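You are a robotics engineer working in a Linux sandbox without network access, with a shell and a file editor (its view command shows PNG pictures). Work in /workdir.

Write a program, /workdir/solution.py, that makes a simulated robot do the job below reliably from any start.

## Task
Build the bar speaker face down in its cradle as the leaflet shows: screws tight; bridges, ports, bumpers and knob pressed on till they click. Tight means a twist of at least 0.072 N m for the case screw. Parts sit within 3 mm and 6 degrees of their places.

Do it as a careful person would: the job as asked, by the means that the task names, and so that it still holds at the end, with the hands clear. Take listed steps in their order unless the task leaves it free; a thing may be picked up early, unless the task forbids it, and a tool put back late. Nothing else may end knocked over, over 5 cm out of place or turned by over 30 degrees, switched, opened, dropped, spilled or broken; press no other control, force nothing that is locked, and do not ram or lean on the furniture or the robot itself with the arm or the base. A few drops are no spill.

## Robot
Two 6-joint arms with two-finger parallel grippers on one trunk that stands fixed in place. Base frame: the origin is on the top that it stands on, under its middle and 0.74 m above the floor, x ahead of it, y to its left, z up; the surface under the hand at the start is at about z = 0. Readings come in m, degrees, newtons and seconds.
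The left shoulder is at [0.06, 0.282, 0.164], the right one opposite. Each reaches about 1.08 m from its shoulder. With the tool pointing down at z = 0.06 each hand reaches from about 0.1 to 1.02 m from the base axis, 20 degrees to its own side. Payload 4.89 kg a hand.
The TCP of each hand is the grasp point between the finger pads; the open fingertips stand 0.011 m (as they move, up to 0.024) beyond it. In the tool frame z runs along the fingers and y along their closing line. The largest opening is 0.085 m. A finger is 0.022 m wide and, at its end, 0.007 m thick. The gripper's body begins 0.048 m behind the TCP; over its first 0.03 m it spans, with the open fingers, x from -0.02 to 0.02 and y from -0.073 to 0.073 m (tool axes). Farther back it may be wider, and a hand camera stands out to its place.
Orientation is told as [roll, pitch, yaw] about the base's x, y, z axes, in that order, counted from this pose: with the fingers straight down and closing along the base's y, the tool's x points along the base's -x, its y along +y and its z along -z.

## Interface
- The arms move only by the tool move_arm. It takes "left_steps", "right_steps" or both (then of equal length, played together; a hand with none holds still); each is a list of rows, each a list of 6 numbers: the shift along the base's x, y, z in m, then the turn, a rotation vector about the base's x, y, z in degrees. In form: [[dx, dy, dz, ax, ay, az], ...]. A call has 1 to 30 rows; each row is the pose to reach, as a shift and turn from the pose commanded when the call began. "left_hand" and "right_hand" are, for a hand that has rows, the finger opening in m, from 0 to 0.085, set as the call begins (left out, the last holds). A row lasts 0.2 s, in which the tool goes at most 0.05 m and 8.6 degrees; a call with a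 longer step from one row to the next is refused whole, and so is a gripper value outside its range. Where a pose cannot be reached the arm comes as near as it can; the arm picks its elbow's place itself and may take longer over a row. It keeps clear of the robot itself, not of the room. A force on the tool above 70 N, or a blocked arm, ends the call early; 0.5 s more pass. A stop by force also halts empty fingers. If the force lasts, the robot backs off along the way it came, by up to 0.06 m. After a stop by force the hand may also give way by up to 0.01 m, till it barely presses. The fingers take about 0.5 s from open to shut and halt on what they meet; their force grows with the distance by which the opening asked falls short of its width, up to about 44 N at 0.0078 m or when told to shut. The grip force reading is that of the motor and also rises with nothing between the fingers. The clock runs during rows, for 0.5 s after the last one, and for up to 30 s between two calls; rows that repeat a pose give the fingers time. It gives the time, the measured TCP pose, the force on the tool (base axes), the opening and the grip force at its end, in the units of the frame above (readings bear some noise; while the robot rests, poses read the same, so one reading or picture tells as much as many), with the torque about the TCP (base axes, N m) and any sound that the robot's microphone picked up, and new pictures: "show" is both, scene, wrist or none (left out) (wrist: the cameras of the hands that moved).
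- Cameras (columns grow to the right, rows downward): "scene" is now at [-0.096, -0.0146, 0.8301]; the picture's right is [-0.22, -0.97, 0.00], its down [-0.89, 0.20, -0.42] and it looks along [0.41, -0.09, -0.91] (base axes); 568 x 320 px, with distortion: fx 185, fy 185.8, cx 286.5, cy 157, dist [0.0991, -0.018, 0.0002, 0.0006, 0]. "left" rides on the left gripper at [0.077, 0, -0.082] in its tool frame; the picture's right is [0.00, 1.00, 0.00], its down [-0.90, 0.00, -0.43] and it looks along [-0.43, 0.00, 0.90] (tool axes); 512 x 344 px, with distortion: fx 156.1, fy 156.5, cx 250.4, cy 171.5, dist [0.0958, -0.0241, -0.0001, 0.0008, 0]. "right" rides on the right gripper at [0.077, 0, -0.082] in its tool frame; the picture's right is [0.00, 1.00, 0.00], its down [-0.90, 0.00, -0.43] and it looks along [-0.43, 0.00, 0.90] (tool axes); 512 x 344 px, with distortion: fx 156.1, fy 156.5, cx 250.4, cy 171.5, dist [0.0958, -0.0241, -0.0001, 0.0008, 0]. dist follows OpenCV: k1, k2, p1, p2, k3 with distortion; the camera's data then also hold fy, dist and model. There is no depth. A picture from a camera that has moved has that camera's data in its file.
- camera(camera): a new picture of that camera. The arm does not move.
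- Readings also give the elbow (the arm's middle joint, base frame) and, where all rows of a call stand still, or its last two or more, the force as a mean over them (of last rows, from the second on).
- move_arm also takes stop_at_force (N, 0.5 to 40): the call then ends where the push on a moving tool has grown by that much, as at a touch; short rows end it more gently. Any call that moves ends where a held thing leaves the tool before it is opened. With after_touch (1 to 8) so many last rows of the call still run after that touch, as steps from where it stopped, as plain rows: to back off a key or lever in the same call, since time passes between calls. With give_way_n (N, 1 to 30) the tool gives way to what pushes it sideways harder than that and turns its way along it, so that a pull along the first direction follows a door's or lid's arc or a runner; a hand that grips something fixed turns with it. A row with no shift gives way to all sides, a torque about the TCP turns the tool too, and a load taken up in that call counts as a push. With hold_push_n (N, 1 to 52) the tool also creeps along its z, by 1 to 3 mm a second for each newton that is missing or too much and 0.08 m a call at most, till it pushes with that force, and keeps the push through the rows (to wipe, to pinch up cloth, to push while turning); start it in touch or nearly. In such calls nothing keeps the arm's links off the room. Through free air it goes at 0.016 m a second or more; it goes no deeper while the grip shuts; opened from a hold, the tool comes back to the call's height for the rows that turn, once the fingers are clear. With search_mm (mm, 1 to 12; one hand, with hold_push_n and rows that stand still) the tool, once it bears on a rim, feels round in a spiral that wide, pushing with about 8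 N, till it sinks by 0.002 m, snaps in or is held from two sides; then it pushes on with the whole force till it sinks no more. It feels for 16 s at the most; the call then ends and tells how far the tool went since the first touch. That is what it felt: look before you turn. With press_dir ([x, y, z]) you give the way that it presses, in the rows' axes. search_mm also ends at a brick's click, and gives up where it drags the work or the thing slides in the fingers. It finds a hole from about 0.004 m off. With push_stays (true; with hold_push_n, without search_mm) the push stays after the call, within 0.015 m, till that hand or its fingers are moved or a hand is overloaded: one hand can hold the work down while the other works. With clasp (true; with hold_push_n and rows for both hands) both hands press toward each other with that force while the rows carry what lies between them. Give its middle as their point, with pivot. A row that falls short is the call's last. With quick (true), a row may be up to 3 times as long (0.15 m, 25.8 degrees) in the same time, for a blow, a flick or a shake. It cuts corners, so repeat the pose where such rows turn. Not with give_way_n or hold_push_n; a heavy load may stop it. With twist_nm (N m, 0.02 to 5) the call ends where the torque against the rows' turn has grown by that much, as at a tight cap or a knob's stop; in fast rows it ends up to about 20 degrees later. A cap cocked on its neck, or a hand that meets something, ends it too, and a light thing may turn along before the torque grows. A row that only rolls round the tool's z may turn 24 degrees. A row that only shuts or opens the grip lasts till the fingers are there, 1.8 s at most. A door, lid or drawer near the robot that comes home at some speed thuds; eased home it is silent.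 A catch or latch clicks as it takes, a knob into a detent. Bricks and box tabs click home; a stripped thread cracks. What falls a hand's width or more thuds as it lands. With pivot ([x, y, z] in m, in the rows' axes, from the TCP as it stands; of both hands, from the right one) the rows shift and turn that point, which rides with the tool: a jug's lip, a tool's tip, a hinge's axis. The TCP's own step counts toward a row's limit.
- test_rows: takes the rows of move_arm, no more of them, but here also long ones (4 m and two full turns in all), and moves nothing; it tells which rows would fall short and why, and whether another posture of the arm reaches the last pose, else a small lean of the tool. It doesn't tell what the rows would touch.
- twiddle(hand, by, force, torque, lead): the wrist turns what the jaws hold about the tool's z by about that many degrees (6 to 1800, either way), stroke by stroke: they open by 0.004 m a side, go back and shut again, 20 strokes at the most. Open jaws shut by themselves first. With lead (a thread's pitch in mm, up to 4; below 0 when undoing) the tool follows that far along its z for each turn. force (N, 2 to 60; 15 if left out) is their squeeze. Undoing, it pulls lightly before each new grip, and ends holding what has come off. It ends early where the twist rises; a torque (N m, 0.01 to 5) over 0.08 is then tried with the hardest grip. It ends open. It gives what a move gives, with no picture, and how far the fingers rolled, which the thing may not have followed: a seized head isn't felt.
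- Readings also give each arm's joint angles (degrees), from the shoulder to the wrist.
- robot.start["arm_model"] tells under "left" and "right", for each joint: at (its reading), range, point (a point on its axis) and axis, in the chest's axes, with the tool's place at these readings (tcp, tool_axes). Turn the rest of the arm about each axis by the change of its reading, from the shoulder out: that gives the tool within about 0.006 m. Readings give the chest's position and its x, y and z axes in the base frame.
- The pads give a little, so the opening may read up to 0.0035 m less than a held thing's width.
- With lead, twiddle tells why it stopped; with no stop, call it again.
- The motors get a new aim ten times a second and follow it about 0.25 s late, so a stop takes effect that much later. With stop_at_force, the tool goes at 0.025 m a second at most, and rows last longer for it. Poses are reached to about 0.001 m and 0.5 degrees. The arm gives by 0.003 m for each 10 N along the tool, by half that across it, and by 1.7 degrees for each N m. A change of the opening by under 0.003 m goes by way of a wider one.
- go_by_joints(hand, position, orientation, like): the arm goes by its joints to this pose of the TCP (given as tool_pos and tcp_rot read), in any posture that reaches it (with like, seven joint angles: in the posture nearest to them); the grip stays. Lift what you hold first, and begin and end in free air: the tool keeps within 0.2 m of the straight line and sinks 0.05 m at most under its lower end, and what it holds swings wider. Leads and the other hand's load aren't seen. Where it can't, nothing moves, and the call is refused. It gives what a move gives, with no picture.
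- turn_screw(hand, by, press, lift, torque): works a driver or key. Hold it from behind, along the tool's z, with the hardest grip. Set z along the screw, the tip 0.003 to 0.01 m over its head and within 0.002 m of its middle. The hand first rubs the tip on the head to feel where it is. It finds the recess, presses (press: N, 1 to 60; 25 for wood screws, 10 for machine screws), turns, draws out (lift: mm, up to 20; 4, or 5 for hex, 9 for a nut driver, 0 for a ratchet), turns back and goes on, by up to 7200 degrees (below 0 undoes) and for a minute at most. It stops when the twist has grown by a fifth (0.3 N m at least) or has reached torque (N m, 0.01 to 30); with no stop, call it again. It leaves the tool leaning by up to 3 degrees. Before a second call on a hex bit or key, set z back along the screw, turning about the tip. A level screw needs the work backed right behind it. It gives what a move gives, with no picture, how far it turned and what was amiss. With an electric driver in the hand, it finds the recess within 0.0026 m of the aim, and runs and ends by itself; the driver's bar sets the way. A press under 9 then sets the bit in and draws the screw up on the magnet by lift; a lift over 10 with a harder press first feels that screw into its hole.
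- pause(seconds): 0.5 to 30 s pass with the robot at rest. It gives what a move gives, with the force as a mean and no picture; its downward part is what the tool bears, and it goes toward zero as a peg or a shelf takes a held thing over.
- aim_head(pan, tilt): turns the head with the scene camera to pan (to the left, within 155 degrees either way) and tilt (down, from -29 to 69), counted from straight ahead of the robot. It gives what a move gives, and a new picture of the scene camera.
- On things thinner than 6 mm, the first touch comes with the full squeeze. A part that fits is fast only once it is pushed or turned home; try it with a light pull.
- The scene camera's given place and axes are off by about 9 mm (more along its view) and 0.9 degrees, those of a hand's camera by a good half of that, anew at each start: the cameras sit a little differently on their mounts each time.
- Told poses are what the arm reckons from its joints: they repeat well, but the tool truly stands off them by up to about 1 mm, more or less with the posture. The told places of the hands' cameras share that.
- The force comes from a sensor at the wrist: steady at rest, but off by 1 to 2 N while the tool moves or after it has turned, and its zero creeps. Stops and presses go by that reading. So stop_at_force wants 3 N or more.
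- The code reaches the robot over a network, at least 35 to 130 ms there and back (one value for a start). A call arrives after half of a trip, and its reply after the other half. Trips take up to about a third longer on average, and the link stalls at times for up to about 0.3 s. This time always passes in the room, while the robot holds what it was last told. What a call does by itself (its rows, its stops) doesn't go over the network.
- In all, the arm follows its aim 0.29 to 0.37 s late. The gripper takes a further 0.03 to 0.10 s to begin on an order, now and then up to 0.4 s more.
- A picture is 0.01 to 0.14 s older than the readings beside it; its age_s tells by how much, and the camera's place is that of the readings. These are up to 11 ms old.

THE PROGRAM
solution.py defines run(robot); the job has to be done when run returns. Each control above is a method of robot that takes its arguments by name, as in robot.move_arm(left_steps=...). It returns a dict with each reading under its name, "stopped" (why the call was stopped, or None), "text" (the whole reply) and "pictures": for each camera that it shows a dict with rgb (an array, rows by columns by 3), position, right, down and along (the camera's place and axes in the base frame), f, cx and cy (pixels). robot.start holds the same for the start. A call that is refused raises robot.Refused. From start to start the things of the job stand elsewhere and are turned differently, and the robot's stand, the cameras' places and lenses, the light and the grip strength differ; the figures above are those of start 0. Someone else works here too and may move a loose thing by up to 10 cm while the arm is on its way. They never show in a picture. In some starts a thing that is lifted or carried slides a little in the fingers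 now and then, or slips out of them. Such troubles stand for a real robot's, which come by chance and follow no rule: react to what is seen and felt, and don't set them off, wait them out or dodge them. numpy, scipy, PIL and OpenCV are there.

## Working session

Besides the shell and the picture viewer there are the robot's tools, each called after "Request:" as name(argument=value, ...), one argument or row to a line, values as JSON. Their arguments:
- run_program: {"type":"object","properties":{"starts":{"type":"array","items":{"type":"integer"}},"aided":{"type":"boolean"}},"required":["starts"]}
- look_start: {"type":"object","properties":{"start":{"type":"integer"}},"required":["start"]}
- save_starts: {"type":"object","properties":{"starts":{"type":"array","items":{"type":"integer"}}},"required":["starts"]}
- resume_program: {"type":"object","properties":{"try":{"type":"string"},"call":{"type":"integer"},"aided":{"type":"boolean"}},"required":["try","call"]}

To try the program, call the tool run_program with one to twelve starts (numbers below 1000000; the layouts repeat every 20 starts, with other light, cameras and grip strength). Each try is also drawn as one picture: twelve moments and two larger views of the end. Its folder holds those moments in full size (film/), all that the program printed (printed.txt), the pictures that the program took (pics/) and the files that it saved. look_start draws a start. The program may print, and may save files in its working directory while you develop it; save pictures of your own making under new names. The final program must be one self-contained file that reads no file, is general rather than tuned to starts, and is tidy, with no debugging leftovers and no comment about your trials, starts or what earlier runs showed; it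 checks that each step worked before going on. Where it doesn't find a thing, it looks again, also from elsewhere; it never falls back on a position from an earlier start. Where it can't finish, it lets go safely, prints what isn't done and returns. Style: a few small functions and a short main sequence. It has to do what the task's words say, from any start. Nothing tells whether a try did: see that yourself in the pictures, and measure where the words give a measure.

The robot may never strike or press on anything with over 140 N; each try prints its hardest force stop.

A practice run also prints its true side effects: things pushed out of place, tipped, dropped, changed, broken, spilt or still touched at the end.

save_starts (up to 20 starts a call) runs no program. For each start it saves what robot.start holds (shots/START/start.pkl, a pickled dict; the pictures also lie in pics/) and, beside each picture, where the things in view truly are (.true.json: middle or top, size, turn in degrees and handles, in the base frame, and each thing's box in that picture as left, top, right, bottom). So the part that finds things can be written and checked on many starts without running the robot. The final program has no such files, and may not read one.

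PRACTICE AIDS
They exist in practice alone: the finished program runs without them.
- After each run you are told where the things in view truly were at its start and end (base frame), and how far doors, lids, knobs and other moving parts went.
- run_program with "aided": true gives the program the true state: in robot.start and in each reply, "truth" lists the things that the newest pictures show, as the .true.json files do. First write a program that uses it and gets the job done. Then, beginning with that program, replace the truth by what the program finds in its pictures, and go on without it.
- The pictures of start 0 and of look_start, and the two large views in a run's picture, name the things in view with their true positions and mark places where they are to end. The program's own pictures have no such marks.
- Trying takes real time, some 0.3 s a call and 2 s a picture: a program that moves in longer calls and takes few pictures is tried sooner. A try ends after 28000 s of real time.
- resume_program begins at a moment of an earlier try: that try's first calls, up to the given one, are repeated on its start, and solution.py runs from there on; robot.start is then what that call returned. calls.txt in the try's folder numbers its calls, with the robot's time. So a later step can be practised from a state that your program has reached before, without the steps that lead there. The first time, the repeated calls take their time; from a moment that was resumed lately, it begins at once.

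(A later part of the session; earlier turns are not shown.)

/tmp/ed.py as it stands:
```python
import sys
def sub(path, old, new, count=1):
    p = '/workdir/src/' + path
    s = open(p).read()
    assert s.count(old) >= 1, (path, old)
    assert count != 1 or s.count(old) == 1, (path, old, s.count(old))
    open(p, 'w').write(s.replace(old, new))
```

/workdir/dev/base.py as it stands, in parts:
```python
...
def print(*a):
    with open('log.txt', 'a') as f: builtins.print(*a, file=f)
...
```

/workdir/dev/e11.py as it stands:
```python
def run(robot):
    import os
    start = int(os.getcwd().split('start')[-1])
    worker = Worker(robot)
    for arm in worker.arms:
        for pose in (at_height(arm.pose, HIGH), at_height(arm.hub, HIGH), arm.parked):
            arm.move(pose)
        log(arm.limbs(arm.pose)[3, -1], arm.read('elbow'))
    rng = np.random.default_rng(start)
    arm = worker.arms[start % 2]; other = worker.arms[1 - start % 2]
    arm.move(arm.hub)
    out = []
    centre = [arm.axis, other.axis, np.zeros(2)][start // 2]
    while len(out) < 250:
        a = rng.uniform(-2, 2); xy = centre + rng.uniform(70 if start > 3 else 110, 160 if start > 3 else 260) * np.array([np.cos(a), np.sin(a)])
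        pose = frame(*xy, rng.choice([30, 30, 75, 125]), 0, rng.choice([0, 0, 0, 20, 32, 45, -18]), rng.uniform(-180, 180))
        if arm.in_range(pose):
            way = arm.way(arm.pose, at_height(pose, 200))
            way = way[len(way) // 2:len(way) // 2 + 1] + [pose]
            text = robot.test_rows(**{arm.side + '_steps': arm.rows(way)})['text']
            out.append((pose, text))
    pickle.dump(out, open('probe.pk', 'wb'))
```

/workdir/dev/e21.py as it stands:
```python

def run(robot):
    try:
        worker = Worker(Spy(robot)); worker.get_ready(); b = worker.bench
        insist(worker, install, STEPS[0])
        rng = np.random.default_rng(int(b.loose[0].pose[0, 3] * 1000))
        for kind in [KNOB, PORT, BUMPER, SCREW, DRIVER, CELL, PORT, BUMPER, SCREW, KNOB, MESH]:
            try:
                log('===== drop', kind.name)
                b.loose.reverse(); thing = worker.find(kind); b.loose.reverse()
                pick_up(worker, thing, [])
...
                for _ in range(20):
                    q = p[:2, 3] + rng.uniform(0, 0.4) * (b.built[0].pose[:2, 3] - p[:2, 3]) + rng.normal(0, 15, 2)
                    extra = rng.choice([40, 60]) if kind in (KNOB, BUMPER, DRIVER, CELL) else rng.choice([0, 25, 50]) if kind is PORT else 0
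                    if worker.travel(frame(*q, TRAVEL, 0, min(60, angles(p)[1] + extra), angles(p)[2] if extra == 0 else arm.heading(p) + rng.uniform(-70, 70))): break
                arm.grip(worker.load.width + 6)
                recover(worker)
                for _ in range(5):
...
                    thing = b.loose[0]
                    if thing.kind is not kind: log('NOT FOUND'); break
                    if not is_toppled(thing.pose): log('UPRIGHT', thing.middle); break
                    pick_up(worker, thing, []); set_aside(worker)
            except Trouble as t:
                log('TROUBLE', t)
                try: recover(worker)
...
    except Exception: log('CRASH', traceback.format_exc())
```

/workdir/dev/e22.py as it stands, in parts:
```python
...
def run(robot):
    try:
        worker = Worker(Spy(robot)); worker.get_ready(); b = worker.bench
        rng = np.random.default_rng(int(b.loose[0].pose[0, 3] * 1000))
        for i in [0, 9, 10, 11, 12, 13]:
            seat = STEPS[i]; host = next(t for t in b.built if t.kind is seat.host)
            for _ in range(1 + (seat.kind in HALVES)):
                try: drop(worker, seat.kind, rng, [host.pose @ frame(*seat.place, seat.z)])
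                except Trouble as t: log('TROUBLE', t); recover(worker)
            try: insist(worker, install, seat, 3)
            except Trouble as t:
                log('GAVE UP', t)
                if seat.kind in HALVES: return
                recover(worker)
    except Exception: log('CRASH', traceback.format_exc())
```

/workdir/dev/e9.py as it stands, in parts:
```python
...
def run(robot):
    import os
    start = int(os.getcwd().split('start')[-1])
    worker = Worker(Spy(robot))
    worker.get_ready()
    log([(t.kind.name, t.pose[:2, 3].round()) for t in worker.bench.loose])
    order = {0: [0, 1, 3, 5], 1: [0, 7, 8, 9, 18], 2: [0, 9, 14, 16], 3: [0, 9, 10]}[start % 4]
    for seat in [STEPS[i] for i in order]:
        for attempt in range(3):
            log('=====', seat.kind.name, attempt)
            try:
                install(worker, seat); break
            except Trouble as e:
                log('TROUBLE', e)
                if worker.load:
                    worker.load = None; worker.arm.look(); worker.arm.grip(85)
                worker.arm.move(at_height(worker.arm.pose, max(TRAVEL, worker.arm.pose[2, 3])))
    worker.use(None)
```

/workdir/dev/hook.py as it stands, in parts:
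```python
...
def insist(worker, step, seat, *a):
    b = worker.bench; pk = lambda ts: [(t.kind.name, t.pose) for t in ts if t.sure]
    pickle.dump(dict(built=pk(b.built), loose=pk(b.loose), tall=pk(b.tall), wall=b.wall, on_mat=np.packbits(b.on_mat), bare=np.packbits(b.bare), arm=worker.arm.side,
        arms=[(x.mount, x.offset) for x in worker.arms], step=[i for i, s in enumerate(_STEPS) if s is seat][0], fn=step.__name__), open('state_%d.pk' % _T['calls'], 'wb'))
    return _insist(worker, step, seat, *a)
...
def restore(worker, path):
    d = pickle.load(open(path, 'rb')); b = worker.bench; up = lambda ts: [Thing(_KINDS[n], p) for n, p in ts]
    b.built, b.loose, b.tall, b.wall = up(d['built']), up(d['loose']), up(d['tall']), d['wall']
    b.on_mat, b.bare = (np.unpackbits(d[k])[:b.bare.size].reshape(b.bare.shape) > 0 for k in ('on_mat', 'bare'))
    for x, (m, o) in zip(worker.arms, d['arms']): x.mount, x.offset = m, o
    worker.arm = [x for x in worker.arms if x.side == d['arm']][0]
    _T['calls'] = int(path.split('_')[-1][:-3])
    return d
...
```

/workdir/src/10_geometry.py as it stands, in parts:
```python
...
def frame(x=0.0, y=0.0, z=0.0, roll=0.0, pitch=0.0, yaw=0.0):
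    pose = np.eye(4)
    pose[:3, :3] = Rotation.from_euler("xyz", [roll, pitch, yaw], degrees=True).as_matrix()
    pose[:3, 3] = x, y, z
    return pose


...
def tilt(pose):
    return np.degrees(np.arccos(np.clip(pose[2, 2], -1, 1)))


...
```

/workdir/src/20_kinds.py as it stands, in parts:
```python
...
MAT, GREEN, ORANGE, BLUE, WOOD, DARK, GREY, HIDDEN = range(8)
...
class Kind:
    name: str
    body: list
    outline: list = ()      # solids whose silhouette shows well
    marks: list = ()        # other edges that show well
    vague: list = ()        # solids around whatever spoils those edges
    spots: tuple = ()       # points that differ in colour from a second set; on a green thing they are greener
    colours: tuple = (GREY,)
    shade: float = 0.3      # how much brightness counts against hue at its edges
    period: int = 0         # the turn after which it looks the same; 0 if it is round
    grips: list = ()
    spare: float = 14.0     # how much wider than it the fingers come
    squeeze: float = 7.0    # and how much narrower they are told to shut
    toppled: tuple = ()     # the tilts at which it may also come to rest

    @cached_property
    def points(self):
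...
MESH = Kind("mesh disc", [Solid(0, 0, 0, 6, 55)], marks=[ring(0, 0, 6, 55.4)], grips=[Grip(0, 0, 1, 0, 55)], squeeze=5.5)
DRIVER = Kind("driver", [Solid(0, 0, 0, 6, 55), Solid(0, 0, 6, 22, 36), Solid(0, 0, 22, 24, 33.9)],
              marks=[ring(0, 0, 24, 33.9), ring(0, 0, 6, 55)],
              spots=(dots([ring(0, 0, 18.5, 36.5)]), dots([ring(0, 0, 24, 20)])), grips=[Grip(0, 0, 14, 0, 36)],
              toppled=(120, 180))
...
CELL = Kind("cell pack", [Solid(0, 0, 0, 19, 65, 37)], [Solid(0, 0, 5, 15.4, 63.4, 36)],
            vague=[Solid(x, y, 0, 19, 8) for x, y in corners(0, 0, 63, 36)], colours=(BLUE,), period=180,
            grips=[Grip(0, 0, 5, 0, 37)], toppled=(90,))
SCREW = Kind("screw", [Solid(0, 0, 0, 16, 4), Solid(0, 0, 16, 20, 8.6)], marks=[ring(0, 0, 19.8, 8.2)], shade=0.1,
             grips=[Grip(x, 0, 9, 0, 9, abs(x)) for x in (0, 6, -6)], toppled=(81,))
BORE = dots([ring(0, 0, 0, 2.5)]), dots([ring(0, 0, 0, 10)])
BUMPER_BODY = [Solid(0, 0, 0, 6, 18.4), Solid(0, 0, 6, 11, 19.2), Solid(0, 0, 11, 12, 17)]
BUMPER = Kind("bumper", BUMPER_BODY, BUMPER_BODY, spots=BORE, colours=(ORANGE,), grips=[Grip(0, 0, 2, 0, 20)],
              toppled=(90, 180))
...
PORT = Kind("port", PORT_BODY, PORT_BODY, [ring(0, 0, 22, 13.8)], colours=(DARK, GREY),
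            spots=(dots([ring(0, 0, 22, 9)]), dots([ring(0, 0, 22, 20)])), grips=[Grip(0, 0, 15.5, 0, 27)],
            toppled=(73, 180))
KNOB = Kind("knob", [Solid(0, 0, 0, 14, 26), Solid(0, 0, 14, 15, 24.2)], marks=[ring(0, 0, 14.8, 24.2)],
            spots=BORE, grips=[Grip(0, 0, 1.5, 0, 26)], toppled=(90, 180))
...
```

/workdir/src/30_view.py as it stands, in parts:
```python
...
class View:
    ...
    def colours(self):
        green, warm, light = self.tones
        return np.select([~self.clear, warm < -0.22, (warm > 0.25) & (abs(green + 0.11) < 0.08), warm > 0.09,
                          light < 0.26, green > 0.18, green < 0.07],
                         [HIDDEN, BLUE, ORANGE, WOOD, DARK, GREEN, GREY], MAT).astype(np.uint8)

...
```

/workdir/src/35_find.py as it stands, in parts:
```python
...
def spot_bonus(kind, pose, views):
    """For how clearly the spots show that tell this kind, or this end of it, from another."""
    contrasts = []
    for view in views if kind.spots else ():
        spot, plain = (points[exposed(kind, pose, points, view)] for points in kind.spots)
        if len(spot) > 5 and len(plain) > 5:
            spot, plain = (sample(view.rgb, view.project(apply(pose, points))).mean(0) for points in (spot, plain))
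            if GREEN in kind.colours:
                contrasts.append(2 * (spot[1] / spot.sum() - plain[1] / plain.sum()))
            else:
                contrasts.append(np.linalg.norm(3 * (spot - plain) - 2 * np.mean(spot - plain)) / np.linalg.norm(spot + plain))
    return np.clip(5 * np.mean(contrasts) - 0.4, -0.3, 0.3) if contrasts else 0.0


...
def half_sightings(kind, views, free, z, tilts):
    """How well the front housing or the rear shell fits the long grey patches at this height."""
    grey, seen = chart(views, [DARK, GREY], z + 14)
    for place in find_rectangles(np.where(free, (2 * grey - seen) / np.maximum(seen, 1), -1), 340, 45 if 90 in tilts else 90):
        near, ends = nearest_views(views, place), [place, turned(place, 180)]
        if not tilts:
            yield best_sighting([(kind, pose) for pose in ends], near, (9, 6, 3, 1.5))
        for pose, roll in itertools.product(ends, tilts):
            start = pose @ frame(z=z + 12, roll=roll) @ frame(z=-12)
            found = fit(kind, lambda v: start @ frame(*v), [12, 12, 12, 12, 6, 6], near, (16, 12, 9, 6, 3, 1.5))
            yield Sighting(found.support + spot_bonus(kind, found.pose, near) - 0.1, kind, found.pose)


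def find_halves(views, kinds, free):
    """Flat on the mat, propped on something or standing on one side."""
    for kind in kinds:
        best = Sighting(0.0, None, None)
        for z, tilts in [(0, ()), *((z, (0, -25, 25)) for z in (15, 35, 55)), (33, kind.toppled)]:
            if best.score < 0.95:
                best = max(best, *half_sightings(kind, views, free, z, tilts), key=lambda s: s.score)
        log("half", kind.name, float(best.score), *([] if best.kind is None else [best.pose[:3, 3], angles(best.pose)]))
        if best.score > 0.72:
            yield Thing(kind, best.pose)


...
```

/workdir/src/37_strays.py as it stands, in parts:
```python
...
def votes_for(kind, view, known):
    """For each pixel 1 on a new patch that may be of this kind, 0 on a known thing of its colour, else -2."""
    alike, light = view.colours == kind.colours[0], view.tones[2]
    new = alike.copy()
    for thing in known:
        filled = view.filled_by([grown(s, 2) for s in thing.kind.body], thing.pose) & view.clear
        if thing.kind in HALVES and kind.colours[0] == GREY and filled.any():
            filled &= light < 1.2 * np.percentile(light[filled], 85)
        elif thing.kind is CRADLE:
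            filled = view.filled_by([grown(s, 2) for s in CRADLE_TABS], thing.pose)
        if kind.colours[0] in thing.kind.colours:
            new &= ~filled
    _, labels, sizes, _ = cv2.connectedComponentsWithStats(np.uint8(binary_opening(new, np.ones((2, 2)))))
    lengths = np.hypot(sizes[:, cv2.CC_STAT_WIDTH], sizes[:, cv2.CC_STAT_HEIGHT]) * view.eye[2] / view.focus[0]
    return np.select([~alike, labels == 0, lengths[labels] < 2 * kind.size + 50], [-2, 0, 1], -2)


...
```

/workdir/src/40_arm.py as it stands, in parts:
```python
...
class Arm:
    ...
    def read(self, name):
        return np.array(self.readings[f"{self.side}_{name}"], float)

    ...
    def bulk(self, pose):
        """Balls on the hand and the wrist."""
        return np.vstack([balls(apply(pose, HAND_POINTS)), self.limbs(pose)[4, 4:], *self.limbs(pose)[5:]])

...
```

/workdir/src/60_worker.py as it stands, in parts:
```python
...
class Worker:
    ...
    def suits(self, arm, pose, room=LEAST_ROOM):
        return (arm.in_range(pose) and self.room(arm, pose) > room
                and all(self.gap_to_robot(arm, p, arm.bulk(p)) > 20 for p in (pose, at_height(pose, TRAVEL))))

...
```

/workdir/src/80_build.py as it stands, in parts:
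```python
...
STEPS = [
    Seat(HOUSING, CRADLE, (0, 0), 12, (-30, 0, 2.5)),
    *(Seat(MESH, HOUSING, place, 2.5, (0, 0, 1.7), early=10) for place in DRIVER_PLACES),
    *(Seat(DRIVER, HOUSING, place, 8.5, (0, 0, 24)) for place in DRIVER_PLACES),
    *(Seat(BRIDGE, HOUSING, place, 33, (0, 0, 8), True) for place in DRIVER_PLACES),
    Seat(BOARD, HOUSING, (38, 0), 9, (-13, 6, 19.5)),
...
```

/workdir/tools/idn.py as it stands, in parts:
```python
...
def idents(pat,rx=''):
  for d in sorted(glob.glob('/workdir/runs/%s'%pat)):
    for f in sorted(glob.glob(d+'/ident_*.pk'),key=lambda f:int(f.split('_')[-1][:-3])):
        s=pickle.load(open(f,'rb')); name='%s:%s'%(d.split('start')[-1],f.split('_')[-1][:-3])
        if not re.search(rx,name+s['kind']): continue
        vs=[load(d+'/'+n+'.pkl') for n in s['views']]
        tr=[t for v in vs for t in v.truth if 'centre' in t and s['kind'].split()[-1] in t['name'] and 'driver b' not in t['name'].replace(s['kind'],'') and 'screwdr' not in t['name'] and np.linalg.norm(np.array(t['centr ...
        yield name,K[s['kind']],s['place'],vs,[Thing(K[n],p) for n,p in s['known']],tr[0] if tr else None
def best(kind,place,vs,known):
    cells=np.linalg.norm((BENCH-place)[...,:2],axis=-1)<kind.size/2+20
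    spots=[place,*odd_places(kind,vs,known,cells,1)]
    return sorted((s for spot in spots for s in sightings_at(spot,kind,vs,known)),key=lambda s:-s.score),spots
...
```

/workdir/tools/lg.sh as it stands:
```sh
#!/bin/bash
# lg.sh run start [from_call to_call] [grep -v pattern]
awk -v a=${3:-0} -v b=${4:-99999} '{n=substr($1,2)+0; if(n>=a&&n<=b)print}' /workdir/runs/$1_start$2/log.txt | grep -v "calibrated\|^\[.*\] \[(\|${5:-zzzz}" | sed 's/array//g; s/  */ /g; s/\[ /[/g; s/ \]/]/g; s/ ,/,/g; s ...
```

```bash
cd /workdir && cat > tools/p.py <<'E'
from ed import sub
sub('37_strays.py','''        if kind.colours[0] in thing.kind.colours:''','''        if kind.colours[0] in (GREY, *thing.kind.colours):''')
sub('60_worker.py','arm.bulk(p)) > 20 for p in (pose, at','arm.bulk(p)) > 12 + 2 * room for p in (pose, at')
sub('35_find.py','''        for pose, roll in itertools.product(ends, tilts):
            start = pose @ frame(z=z + 12, roll=roll) @ frame(z=-12)
''','''        for pose, roll, shift in itertools.product(ends, tilts, range(-70, 71, 35) if 90 in tilts else [0]):
            start = pose @ frame(shift, 0, z + 12, roll) @ frame(z=-12)
''')
sub('35_find.py','''    return np.clip(5 * np.mean(contrasts) - 0.4, -0.3, 0.3) if contrasts else 0.0''','''    return np.clip(0.4 * np.mean(contrasts) / kind.faint - 0.4, -0.3, 0.3) if contrasts else 0.0''')
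sub('20_kinds.py','''    colours: tuple = (GREY,)
''','''    faint: float = 0.08     # a contrast of those spots that tells nothing
    colours: tuple = (GREY,)
''')
E
cd tools; python p.py; cat > t7.py <<'E'
from idn import *
for name,kind,place,vs,known,t in idents('027*','knob|bump'):
    ss,spots=best(kind,place,vs,known); s=[x for x in ss if tilt(x.pose)>150][0]; keep=kind.faint; o=[]
    for v in vs:
        for kind.faint in (0.5,0.125,0.04):
            b=spot_bonus(kind,s.pose,[v])
            if b>-0.3: break
        o.append((b+0.4)/0.4*kind.faint)
    kind.faint=keep; print(name,kind.name,t['tilt'],np.array(o))
E
python t7.py; python t6.py | grep -v '^gap'
```

```text
113:172 knob 180 [0.56 0.56 0.6  0.62]
113:206 knob 180 [0.56 0.61 0.54 0.55]
113:281 bumper 180 [0.83 0.7  0.88 0.83]
113:311 bumper 90 [0.05 0.19 0.08 0.22]
113:339 bumper 0 [0.01 0.01 0.01 0.01]
113:724 bumper 65 [0.21 0.13 0.04 0.18 0.05]
half front housing 1.0678634643554688 [ 426.58 -100.22    0.  ] [  0.    -0.   -91.14]
half rear shell 1.2030844688415527 [ 423.96 -383.01    0.  ] [ 0.   -0.    0.45]
half front housing 0.8754898905754089 [420.53 -11.81  44.72] [-89.84  -0.11 -92.45]
4 14s
half front housing 0.5965257883071899 [509.74  75.27  15.18] [118.26   0.89 -91.11]
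8 6s
half front housing 0.725019097328186 [715.87 275.41  39.17] [-55.65  -0.4  -90.34]
9 14s
half front housing 1.092605710029602 [379.75  16.68  44.4 ] [89.89  0.07 86.55]
4 19s
half front housing 1.0988572835922241 [379.88  16.73  44.26] [-89.84  -0.02 -93.42]
4 21s
half front housing 0.6767592430114746 [-60.99 211.99  33.75] [ 24.48   0.23 -90.34]
8 6s
[[289.0, 29.0, 75.0], [296.0, -172.0, 18.0]]
[[296.0, -172.0, 21.0]]
```

```bash
cd /workdir && cat > tools/p.py <<'E'
from ed import sub
sub('35_find.py','best.score > 0.72','best.score > 0.8')
sub('20_kinds.py','spots=BORE, ','spots=BORE, faint=0.3, ',2)
E
cd tools; python p.py; cd ..; python - <<'E'
a=open('dev/e21.py').read().replace('def run(robot):','def run21(robot):').replace("[KNOB, PORT, BUMPER, SCREW, DRIVER, CELL, PORT, BUMPER, SCREW, KNOB, MESH]","[KNOB, PORT, BUMPER, DRIVER, CELL, PORT, KNOB]").replace("insist(worker, install, STEPS[0])","pass").replace('rng.choice([0, 25, 50])','rng.choice([25, 50])')
b=open('dev/e22.py').read().replace('def run(robot):','def run22(robot):').replace("[0, 9, 10, 11, 12, 13]","[0, 9, 10]")
open('dev/e23.py','w').write(a+b+'''
import os
def run(robot): (run22 if int(os.getcwd().split('start')[-1]) < 118 else run21)(robot)
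''')
E
sed -i 's/wall=b.wall, on_mat/wall=b.wall, homes={k.name: p for k, p in b.homes.items()}, on_mat/; s/^    worker.arm = \[x for/    b.homes = {_KINDS[n]: p for n, p in d.get("homes", {}).items()}\n&/' dev/hook.py; ./build.sh dev/e23.py
```

```text
1763 solution.py
```

Request:
run_program(
  starts=[116,117,118,119],
  aided=true,
)

```text
start 116: the program ran to its end; ended at 469 s after 327 calls; force stops 0; side effects: none; picture: runs/029_start116/film.png
truly, at the start (base frame, m): front housing middle [0.444, 0.004, 0.022], turned -88.0 degrees; steel mesh disc middle [0.252, 0.521, 0.003], turned 172.0 degrees; bar driver middle [0.288, 0.44, 0.012], turned -1.0 degrees; steel mesh disc middle [-0.004, 0.164, 0.003], turned 10.0 degrees; bar driver middle [0.232, 0.318, 0.012], turned 3.0 degrees; blue cell pack middle [0.433, 0.431, 0.01], turned -67.0 degrees; sound board middle [0.095, 0.141, 0.024], turned 112.0 degrees; rear shell middle [0.399, -0.275, 0.019], turned -1.0 degrees; driver bridge middle [0.612, 0.322, 0.004], turned -39.0 degrees; driver bridge middle [0.499, 0.338, 0.004], turned 13.0 degrees; bass port middle [0.219, 0.415, 0.011], turned -126.0 degrees; rubber bumper middle [0.155, 0.497, 0.006], turned -17.0 degrees; bass port middle [0.013, 0.296, 0.011], turned -98.0 degrees; rubber bumper middle [0.356, 0.292, 0.006], turned 113.0 degrees; ribbed knob middle [0.43, 0.525, 0.008], turned -101.0 degrees; leaflet middle [0.615, 0.023, 0.133], turned -90.0 degrees
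truly, at the end (base frame, m): front housing middle [0.29, 0.02, 0.034], turned -90.0 degrees; steel mesh disc middle [0.252, 0.521, 0.003], turned 172.0 degrees; bar driver middle [0.288, 0.44, 0.012], turned -1.0 degrees; steel mesh disc middle [-0.004, 0.164, 0.003], turned 10.0 degrees; bar driver middle [0.232, 0.318, 0.012], turned 3.0 degrees; blue cell pack middle [0.433, 0.431, 0.01], turned -67.0 degrees; sound board middle [0.095, 0.141, 0.024], turned 112.0 degrees; rear shell middle [0.29, 0.02, 0.055], turned -90.0 degrees; driver bridge middle [0.612, 0.322, 0.004], turned -39.0 degrees; case screw middle [0.255, 0.18, 0.057], turned 178.0 degrees; case screw middle [0.124, -0.303, 0.01], turned 3.0 degrees; case screw middle [0.188, -0.462, 0.01], turned -46.0 degrees; bass port middle [0.219, 0.415, 0.011], turned -126.0 degrees; bass port middle [0.013, 0.296, 0.011], turned -98.0 degrees; rubber bumper middle [0.356, 0.292, 0.006], turned 113.0 degrees; ribbed knob middle [0.43, 0.525, 0.008], turned -101.0 degrees

start 117: the program ran to its end; ended at 648 s after 426 calls; force stops 0; side effects: none; picture: runs/029_start117/film.png
truly, at the start (base frame, m): front housing middle [0.443, 0.029, 0.022], turned -92.0 degrees; steel mesh disc middle [0.088, 0.101, 0.003], turned 142.0 degrees; bar driver middle [0.387, 0.267, 0.012], turned -84.0 degrees; steel mesh disc middle [0.19, 0.428, 0.003], turned 163.0 degrees; bar driver middle [0.417, 0.346, 0.012], turned -180.0 degrees; blue cell pack middle [0.137, 0.299, 0.01], turned 6.0 degrees; sound board middle [0.352, 0.427, 0.024], turned -24.0 degrees; rear shell middle [0.399, -0.277, 0.019], turned -2.0 degrees; driver bridge middle [0.506, 0.275, 0.004], turned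 26.0 degrees; driver bridge middle [0.542, 0.402, 0.004], turned 88.0 degrees; case screw middle [0.377, -0.186, 0.01], turned -21.0 degrees; bass port middle [0.151, 0.503, 0.011], turned -159.0 degrees; rubber bumper middle [0.172, 0.142, 0.006], turned -170.0 degrees; bass port middle [0.265, 0.444, 0.011], turned 174.0 degrees; rubber bumper middle [0.633, 0.265, 0.006], turned -2.0 degrees; ribbed knob middle [0.471, 0.454, 0.008], turned -73.0 degrees
truly, at the end (base frame, m): front housing middle [0.481, 0.014, 0.022], turned -93.0 degrees; steel mesh disc middle [0.088, 0.101, 0.003], turned 142.0 degrees; bar driver middle [0.387, 0.267, 0.012], turned -84.0 degrees; steel mesh disc middle [0.19, 0.428, 0.003], turned 163.0 degrees; bar driver middle [0.417, 0.346, 0.012], turned -180.0 degrees; blue cell pack middle [0.137, 0.299, 0.01], turned 6.0 degrees; sound board middle [0.352, 0.427, 0.024], turned -24.0 degrees; rear shell middle [0.399, -0.277, 0.019], turned -2.0 degrees; driver bridge middle [0.506, 0.275, 0.004], turned 26.0 degrees; driver bridge middle [0.542, 0.402, 0.004], turned 88.0 degrees; case screw middle [0.377, -0.186, 0.01], turned -21.0 degrees; case screw middle [0.168, -0.061, 0.01], turned -88.0 degrees; rubber bumper middle [0.172, 0.142, 0.006], turned -170.0 degrees; bass port middle [0.265, 0.444, 0.011], turned 174.0 degrees; rubber bumper middle [0.633, 0.265, 0.006], turned -2.0 degrees; ribbed knob middle [0.471, 0.454, 0.008], turned -73.0 degrees

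start 118: the program ran to its end; ended at 806 s after 569 calls; force stops 0; side effects: none; picture: runs/029_start118/film.png
truly, at the start (base frame, m): front housing middle [0.436, -0.088, 0.022], turned -91.0 degrees; steel mesh disc middle [0.093, 0.149, 0.003], turned 112.0 degrees; bar driver middle [0.15, 0.016, 0.012], turned 10.0 degrees; steel mesh disc middle [0.109, 0.237, 0.003], turned -89.0 degrees; blue cell pack middle [0.389, 0.389, 0.01], turned -107.0 degrees; sound board middle [0.41, 0.251, 0.024], turned -72.0 degrees; rear shell middle [0.369, -0.374, 0.019], turned 7.0 degrees; driver bridge middle [0.314, 0.223, 0.004], turned -60.0 degrees; driver bridge middle [0.566, 0.252, 0.004], turned -22.0 degrees; rubber bumper middle [0.292, 0.301, 0.006], turned 60.0 degrees; bass port middle [0.652, 0.243, 0.011], turned 32.0 degrees; rubber bumper middle [0.476, 0.222, 0.006], turned 50.0 degrees; ribbed knob middle [0.424, 0.153, 0.008], turned -76.0 degrees; leaflet middle [0.618, -0.052, 0.133], turned -88.0 degrees
truly, at the end (base frame, m):

start 119: the program ran to its end; ended at 584 s after 434 calls; force stops 0; side effects: none; picture: runs/029_start119/film.png
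truly, at the start (base frame, m): front housing middle [0.427, 0.061, 0.022], turned -88.0 degrees; steel mesh disc middle [0.424, 0.549, 0.003], turned 151.0 degrees; bar driver middle [0.191, 0.482, 0.012], turned -152.0 degrees; steel mesh disc middle [0.239, 0.374, 0.003], turned 95.0 degrees; bar driver middle [0.123, 0.114, 0.012], turned -93.0 degrees; blue cell pack middle [0.407, 0.292, 0.01], turned -93.0 degrees; sound board middle [0.153, 0.283, 0.024], turned 133.0 degrees; rear shell middle [0.371, -0.296, 0.019], turned 0.0 degrees; driver bridge middle [0.577, 0.359, 0.004], turned 174.0 degrees; driver bridge middle [0.531, 0.424, 0.004], turned 153.0 degrees; case screw middle [0.461, -0.434, 0.01], turned -95.0 degrees; case screw middle [0.361, -0.226, 0.01], turned 19.0 degrees; bass port middle [0.504, 0.283, 0.011], turned -140.0 degrees; rubber bumper middle [0.045, 0.31, 0.006], turned 49.0 degrees; bass port middle [0.29, 0.44, 0.011], turned -17.0 degrees; rubber bumper middle [0.293, 0.492, 0.006], turned 103.0 degrees
truly, at the end (base frame, m): front housing middle [0.427, 0.06, 0.022], turned -88.0 degrees; steel mesh disc middle [0.424, 0.549, 0.003], turned 151.0 degrees; steel mesh disc middle [0.239, 0.374, 0.003], turned 95.0 degrees; bar driver middle [0.159, 0.071, 0.012], turned -26.0 degrees; blue cell pack middle [0.358, 0.258, 0.01], turned -166.0 degrees; sound board middle [0.153, 0.283, 0.024], turned 133.0 degrees; rear shell middle [0.371, -0.296, 0.019], turned 0.0 degrees; driver bridge middle [0.577, 0.359, 0.004], turned 174.0 degrees; driver bridge middle [0.531, 0.424, 0.004], turned 153.0 degrees; bass port middle [0.427, 0.183, 0.011], turned 22.0 degrees; bass port middle [0.263, 0.34, 0.011], turned -25.0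 degrees; rubber bumper middle [0.244, 0.387, 0.008], turned -55.0 degrees; ribbed knob middle [0.408, 0.344, 0.008], turned 94.0 degrees; leaflet middle [0.603, 0.009, 0.133], turned -89.0 degrees; medium coil middle [0.28, -0.875, 0.011], turned -90.0 degrees; large coil middle [0.28, -0.95, 0.014], turned -90.0 degrees
```

```bash
cd /workdir && ls runs | tail -8 && for s in 116 117 118 119; do echo "=== $s"; wc -l runs/029_start$s/log.txt; done; cat tools/ls.sh; cat tools/ev.sh; cat dev/e23.py
```

```text
027_start113
027_start115
028_start111
028_start116
029_start116
029_start117
029_start118
029_start119
=== 116
78 runs/029_start116/log.txt
=== 117
47 runs/029_start117/log.txt
=== 118
103 runs/029_start118/log.txt
=== 119
83 runs/029_start119/log.txt
#!/bin/bash
# ls.sh run start from to [hide pattern] : one line per step
/workdir/tools/lg.sh $1 $2 ${3:-0} ${4:-99999} "${5:-zzzz}" | sed 's/^\[\([0-9]*\) [0-9]*s\]/\1/; s/head pan.*//; s/; the commanded.*//; s/===== /=/' | awk '/ =/{printf "\n"} {printf "%s | ", $0}'; echo
#!/bin/bash
# ev.sh run [starts] : the events of note
r=$1; shift
for d in $(if [ -z "$1" ]; then ls -d /workdir/runs/${r}_start*; else for s in "$@"; do echo /workdir/runs/${r}_start$s; done; fi); do s=${d##*start}; echo "## $s"
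/workdir/tools/lg.sh $r $s | sed 's/^\[\([0-9]*\) [0-9]*s\]/\1/; s/TROUBLE the /!/; s/ is not where it was/ gone/; s/ arm stopped: stopped in row//; s/ ([a-z]* hand): the//; s/; the commanded.*//; s/ (the readings.*//; s/ on the tool passed its limit at//; s/held thing left the tool/slip/' | awk '/=====/{k=$4; next} /!|TROUBLE|LOST|MISSED|MET|press|peck|survey|set aside|CRASH|Error|twist|NOTE/{ if (k!=l) printf "\n<%s> ", k; l=k; printf "%s | ", $0}' | sed '/^$/d; s/peck [0-9.]* [0-9.]* /p/g'; echo; done

def run21(robot):
    try:
        worker = Worker(Spy(robot)); worker.get_ready(); b = worker.bench
        pass
        rng = np.random.default_rng(int(b.loose[0].pose[0, 3] * 1000))
        for kind in [KNOB, PORT, BUMPER, DRIVER, CELL, PORT, KNOB]:
            try:
                log('===== drop', kind.name)
                b.loose.reverse(); thing = worker.find(kind); b.loose.reverse()
                pick_up(worker, thing, [])
                arm = worker.arm; arm.move(at_height(arm.pose, TRAVEL)); p = arm.pose
                for _ in range(20):
                    q = p[:2, 3] + rng.uniform(0, 0.4) * (b.built[0].pose[:2, 3] - p[:2, 3]) + rng.normal(0, 15, 2)
                    extra = rng.choice([40, 60]) if kind in (KNOB, BUMPER, DRIVER, CELL) else rng.choice([25, 50]) if kind is PORT else 0
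                    if worker.travel(frame(*q, TRAVEL, 0, min(60, angles(p)[1] + extra), angles(p)[2] if extra == 0 else arm.heading(p) + rng.uniform(-70, 70))): break
                arm.grip(worker.load.width + 6)
                recover(worker)
                for _ in range(5):
                    if any(t.kind is kind and not t.sure for t in b.loose[:1]): worker.look_for(kind, [], b.loose[0].middle, 50)
                    thing = b.loose[0]
                    if thing.kind is not kind: log('NOT FOUND'); break
                    if not is_toppled(thing.pose): log('UPRIGHT', thing.middle); break
                    pick_up(worker, thing, []); set_aside(worker)
            except Trouble as t:
                log('TROUBLE', t)
                try: recover(worker)
                except Trouble as t: log('TROUBLE2', t); worker.load = None; worker.arm.grip(80); arm.move(at_height(arm.pose, TRAVEL))
    except Exception: log('CRASH', traceback.format_exc())

def drop(worker, kind, rng, targets):
    log('===== drop', kind.name); b = worker.bench
    pick_up(worker, worker.find(kind), targets)
    arm = worker.arm
    if kind in HALVES:
        route = min((r for t in targets if worker.allows(arm, t @ inverse(worker.load.pose)) for r in itertools.islice(worker.routes(arm, arm.pose, raised(t @ inverse(worker.load.pose), HOVER), worker.load), 1)), key=len)
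        arm.follow(route[:int(rng.integers(3, len(route) - 1))]); arm.move(turned(frame(*rng.normal(0, 8, 2)) @ arm.pose, rng.normal(0, 4)))
    else:
        arm.move(at_height(arm.pose, TRAVEL)); p = arm.pose
        for _ in range(20):
            q = p[:2, 3] + rng.uniform(0, 0.7) * (b.built[0].pose[:2, 3] - p[:2, 3]) + rng.normal(0, 15, 2)
            if worker.travel(frame(*q, TRAVEL, *angles(p))): break
    arm.grip(worker.load.width + 6)
    recover(worker)
    log('TRUTH', [(t['name'], t['centre'], t['tilt'], t.get('turn')) for t in _T['truth'] if kind.name in t['name'] and 'centre' in t])

def run22(robot):
    try:
        worker = Worker(Spy(robot)); worker.get_ready(); b = worker.bench
        rng = np.random.default_rng(int(b.loose[0].pose[0, 3] * 1000))
        for i in [0, 9, 10]:
            seat = STEPS[i]; host = next(t for t in b.built if t.kind is seat.host)
            for _ in range(1 + (seat.kind in HALVES)):
                try: drop(worker, seat.kind, rng, [host.pose @ frame(*seat.place, seat.z)])
                except Trouble as t: log('TROUBLE', t); recover(worker)
            try: insist(worker, install, seat, 3)
            except Trouble as t:
                log('GAVE UP', t)
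                if seat.kind in HALVES: return
                recover(worker)
    except Exception: log('CRASH', traceback.format_exc())

import os
def run(robot): (run22 if int(os.getcwd().split('start')[-1]) < 118 else run21)(robot)
```

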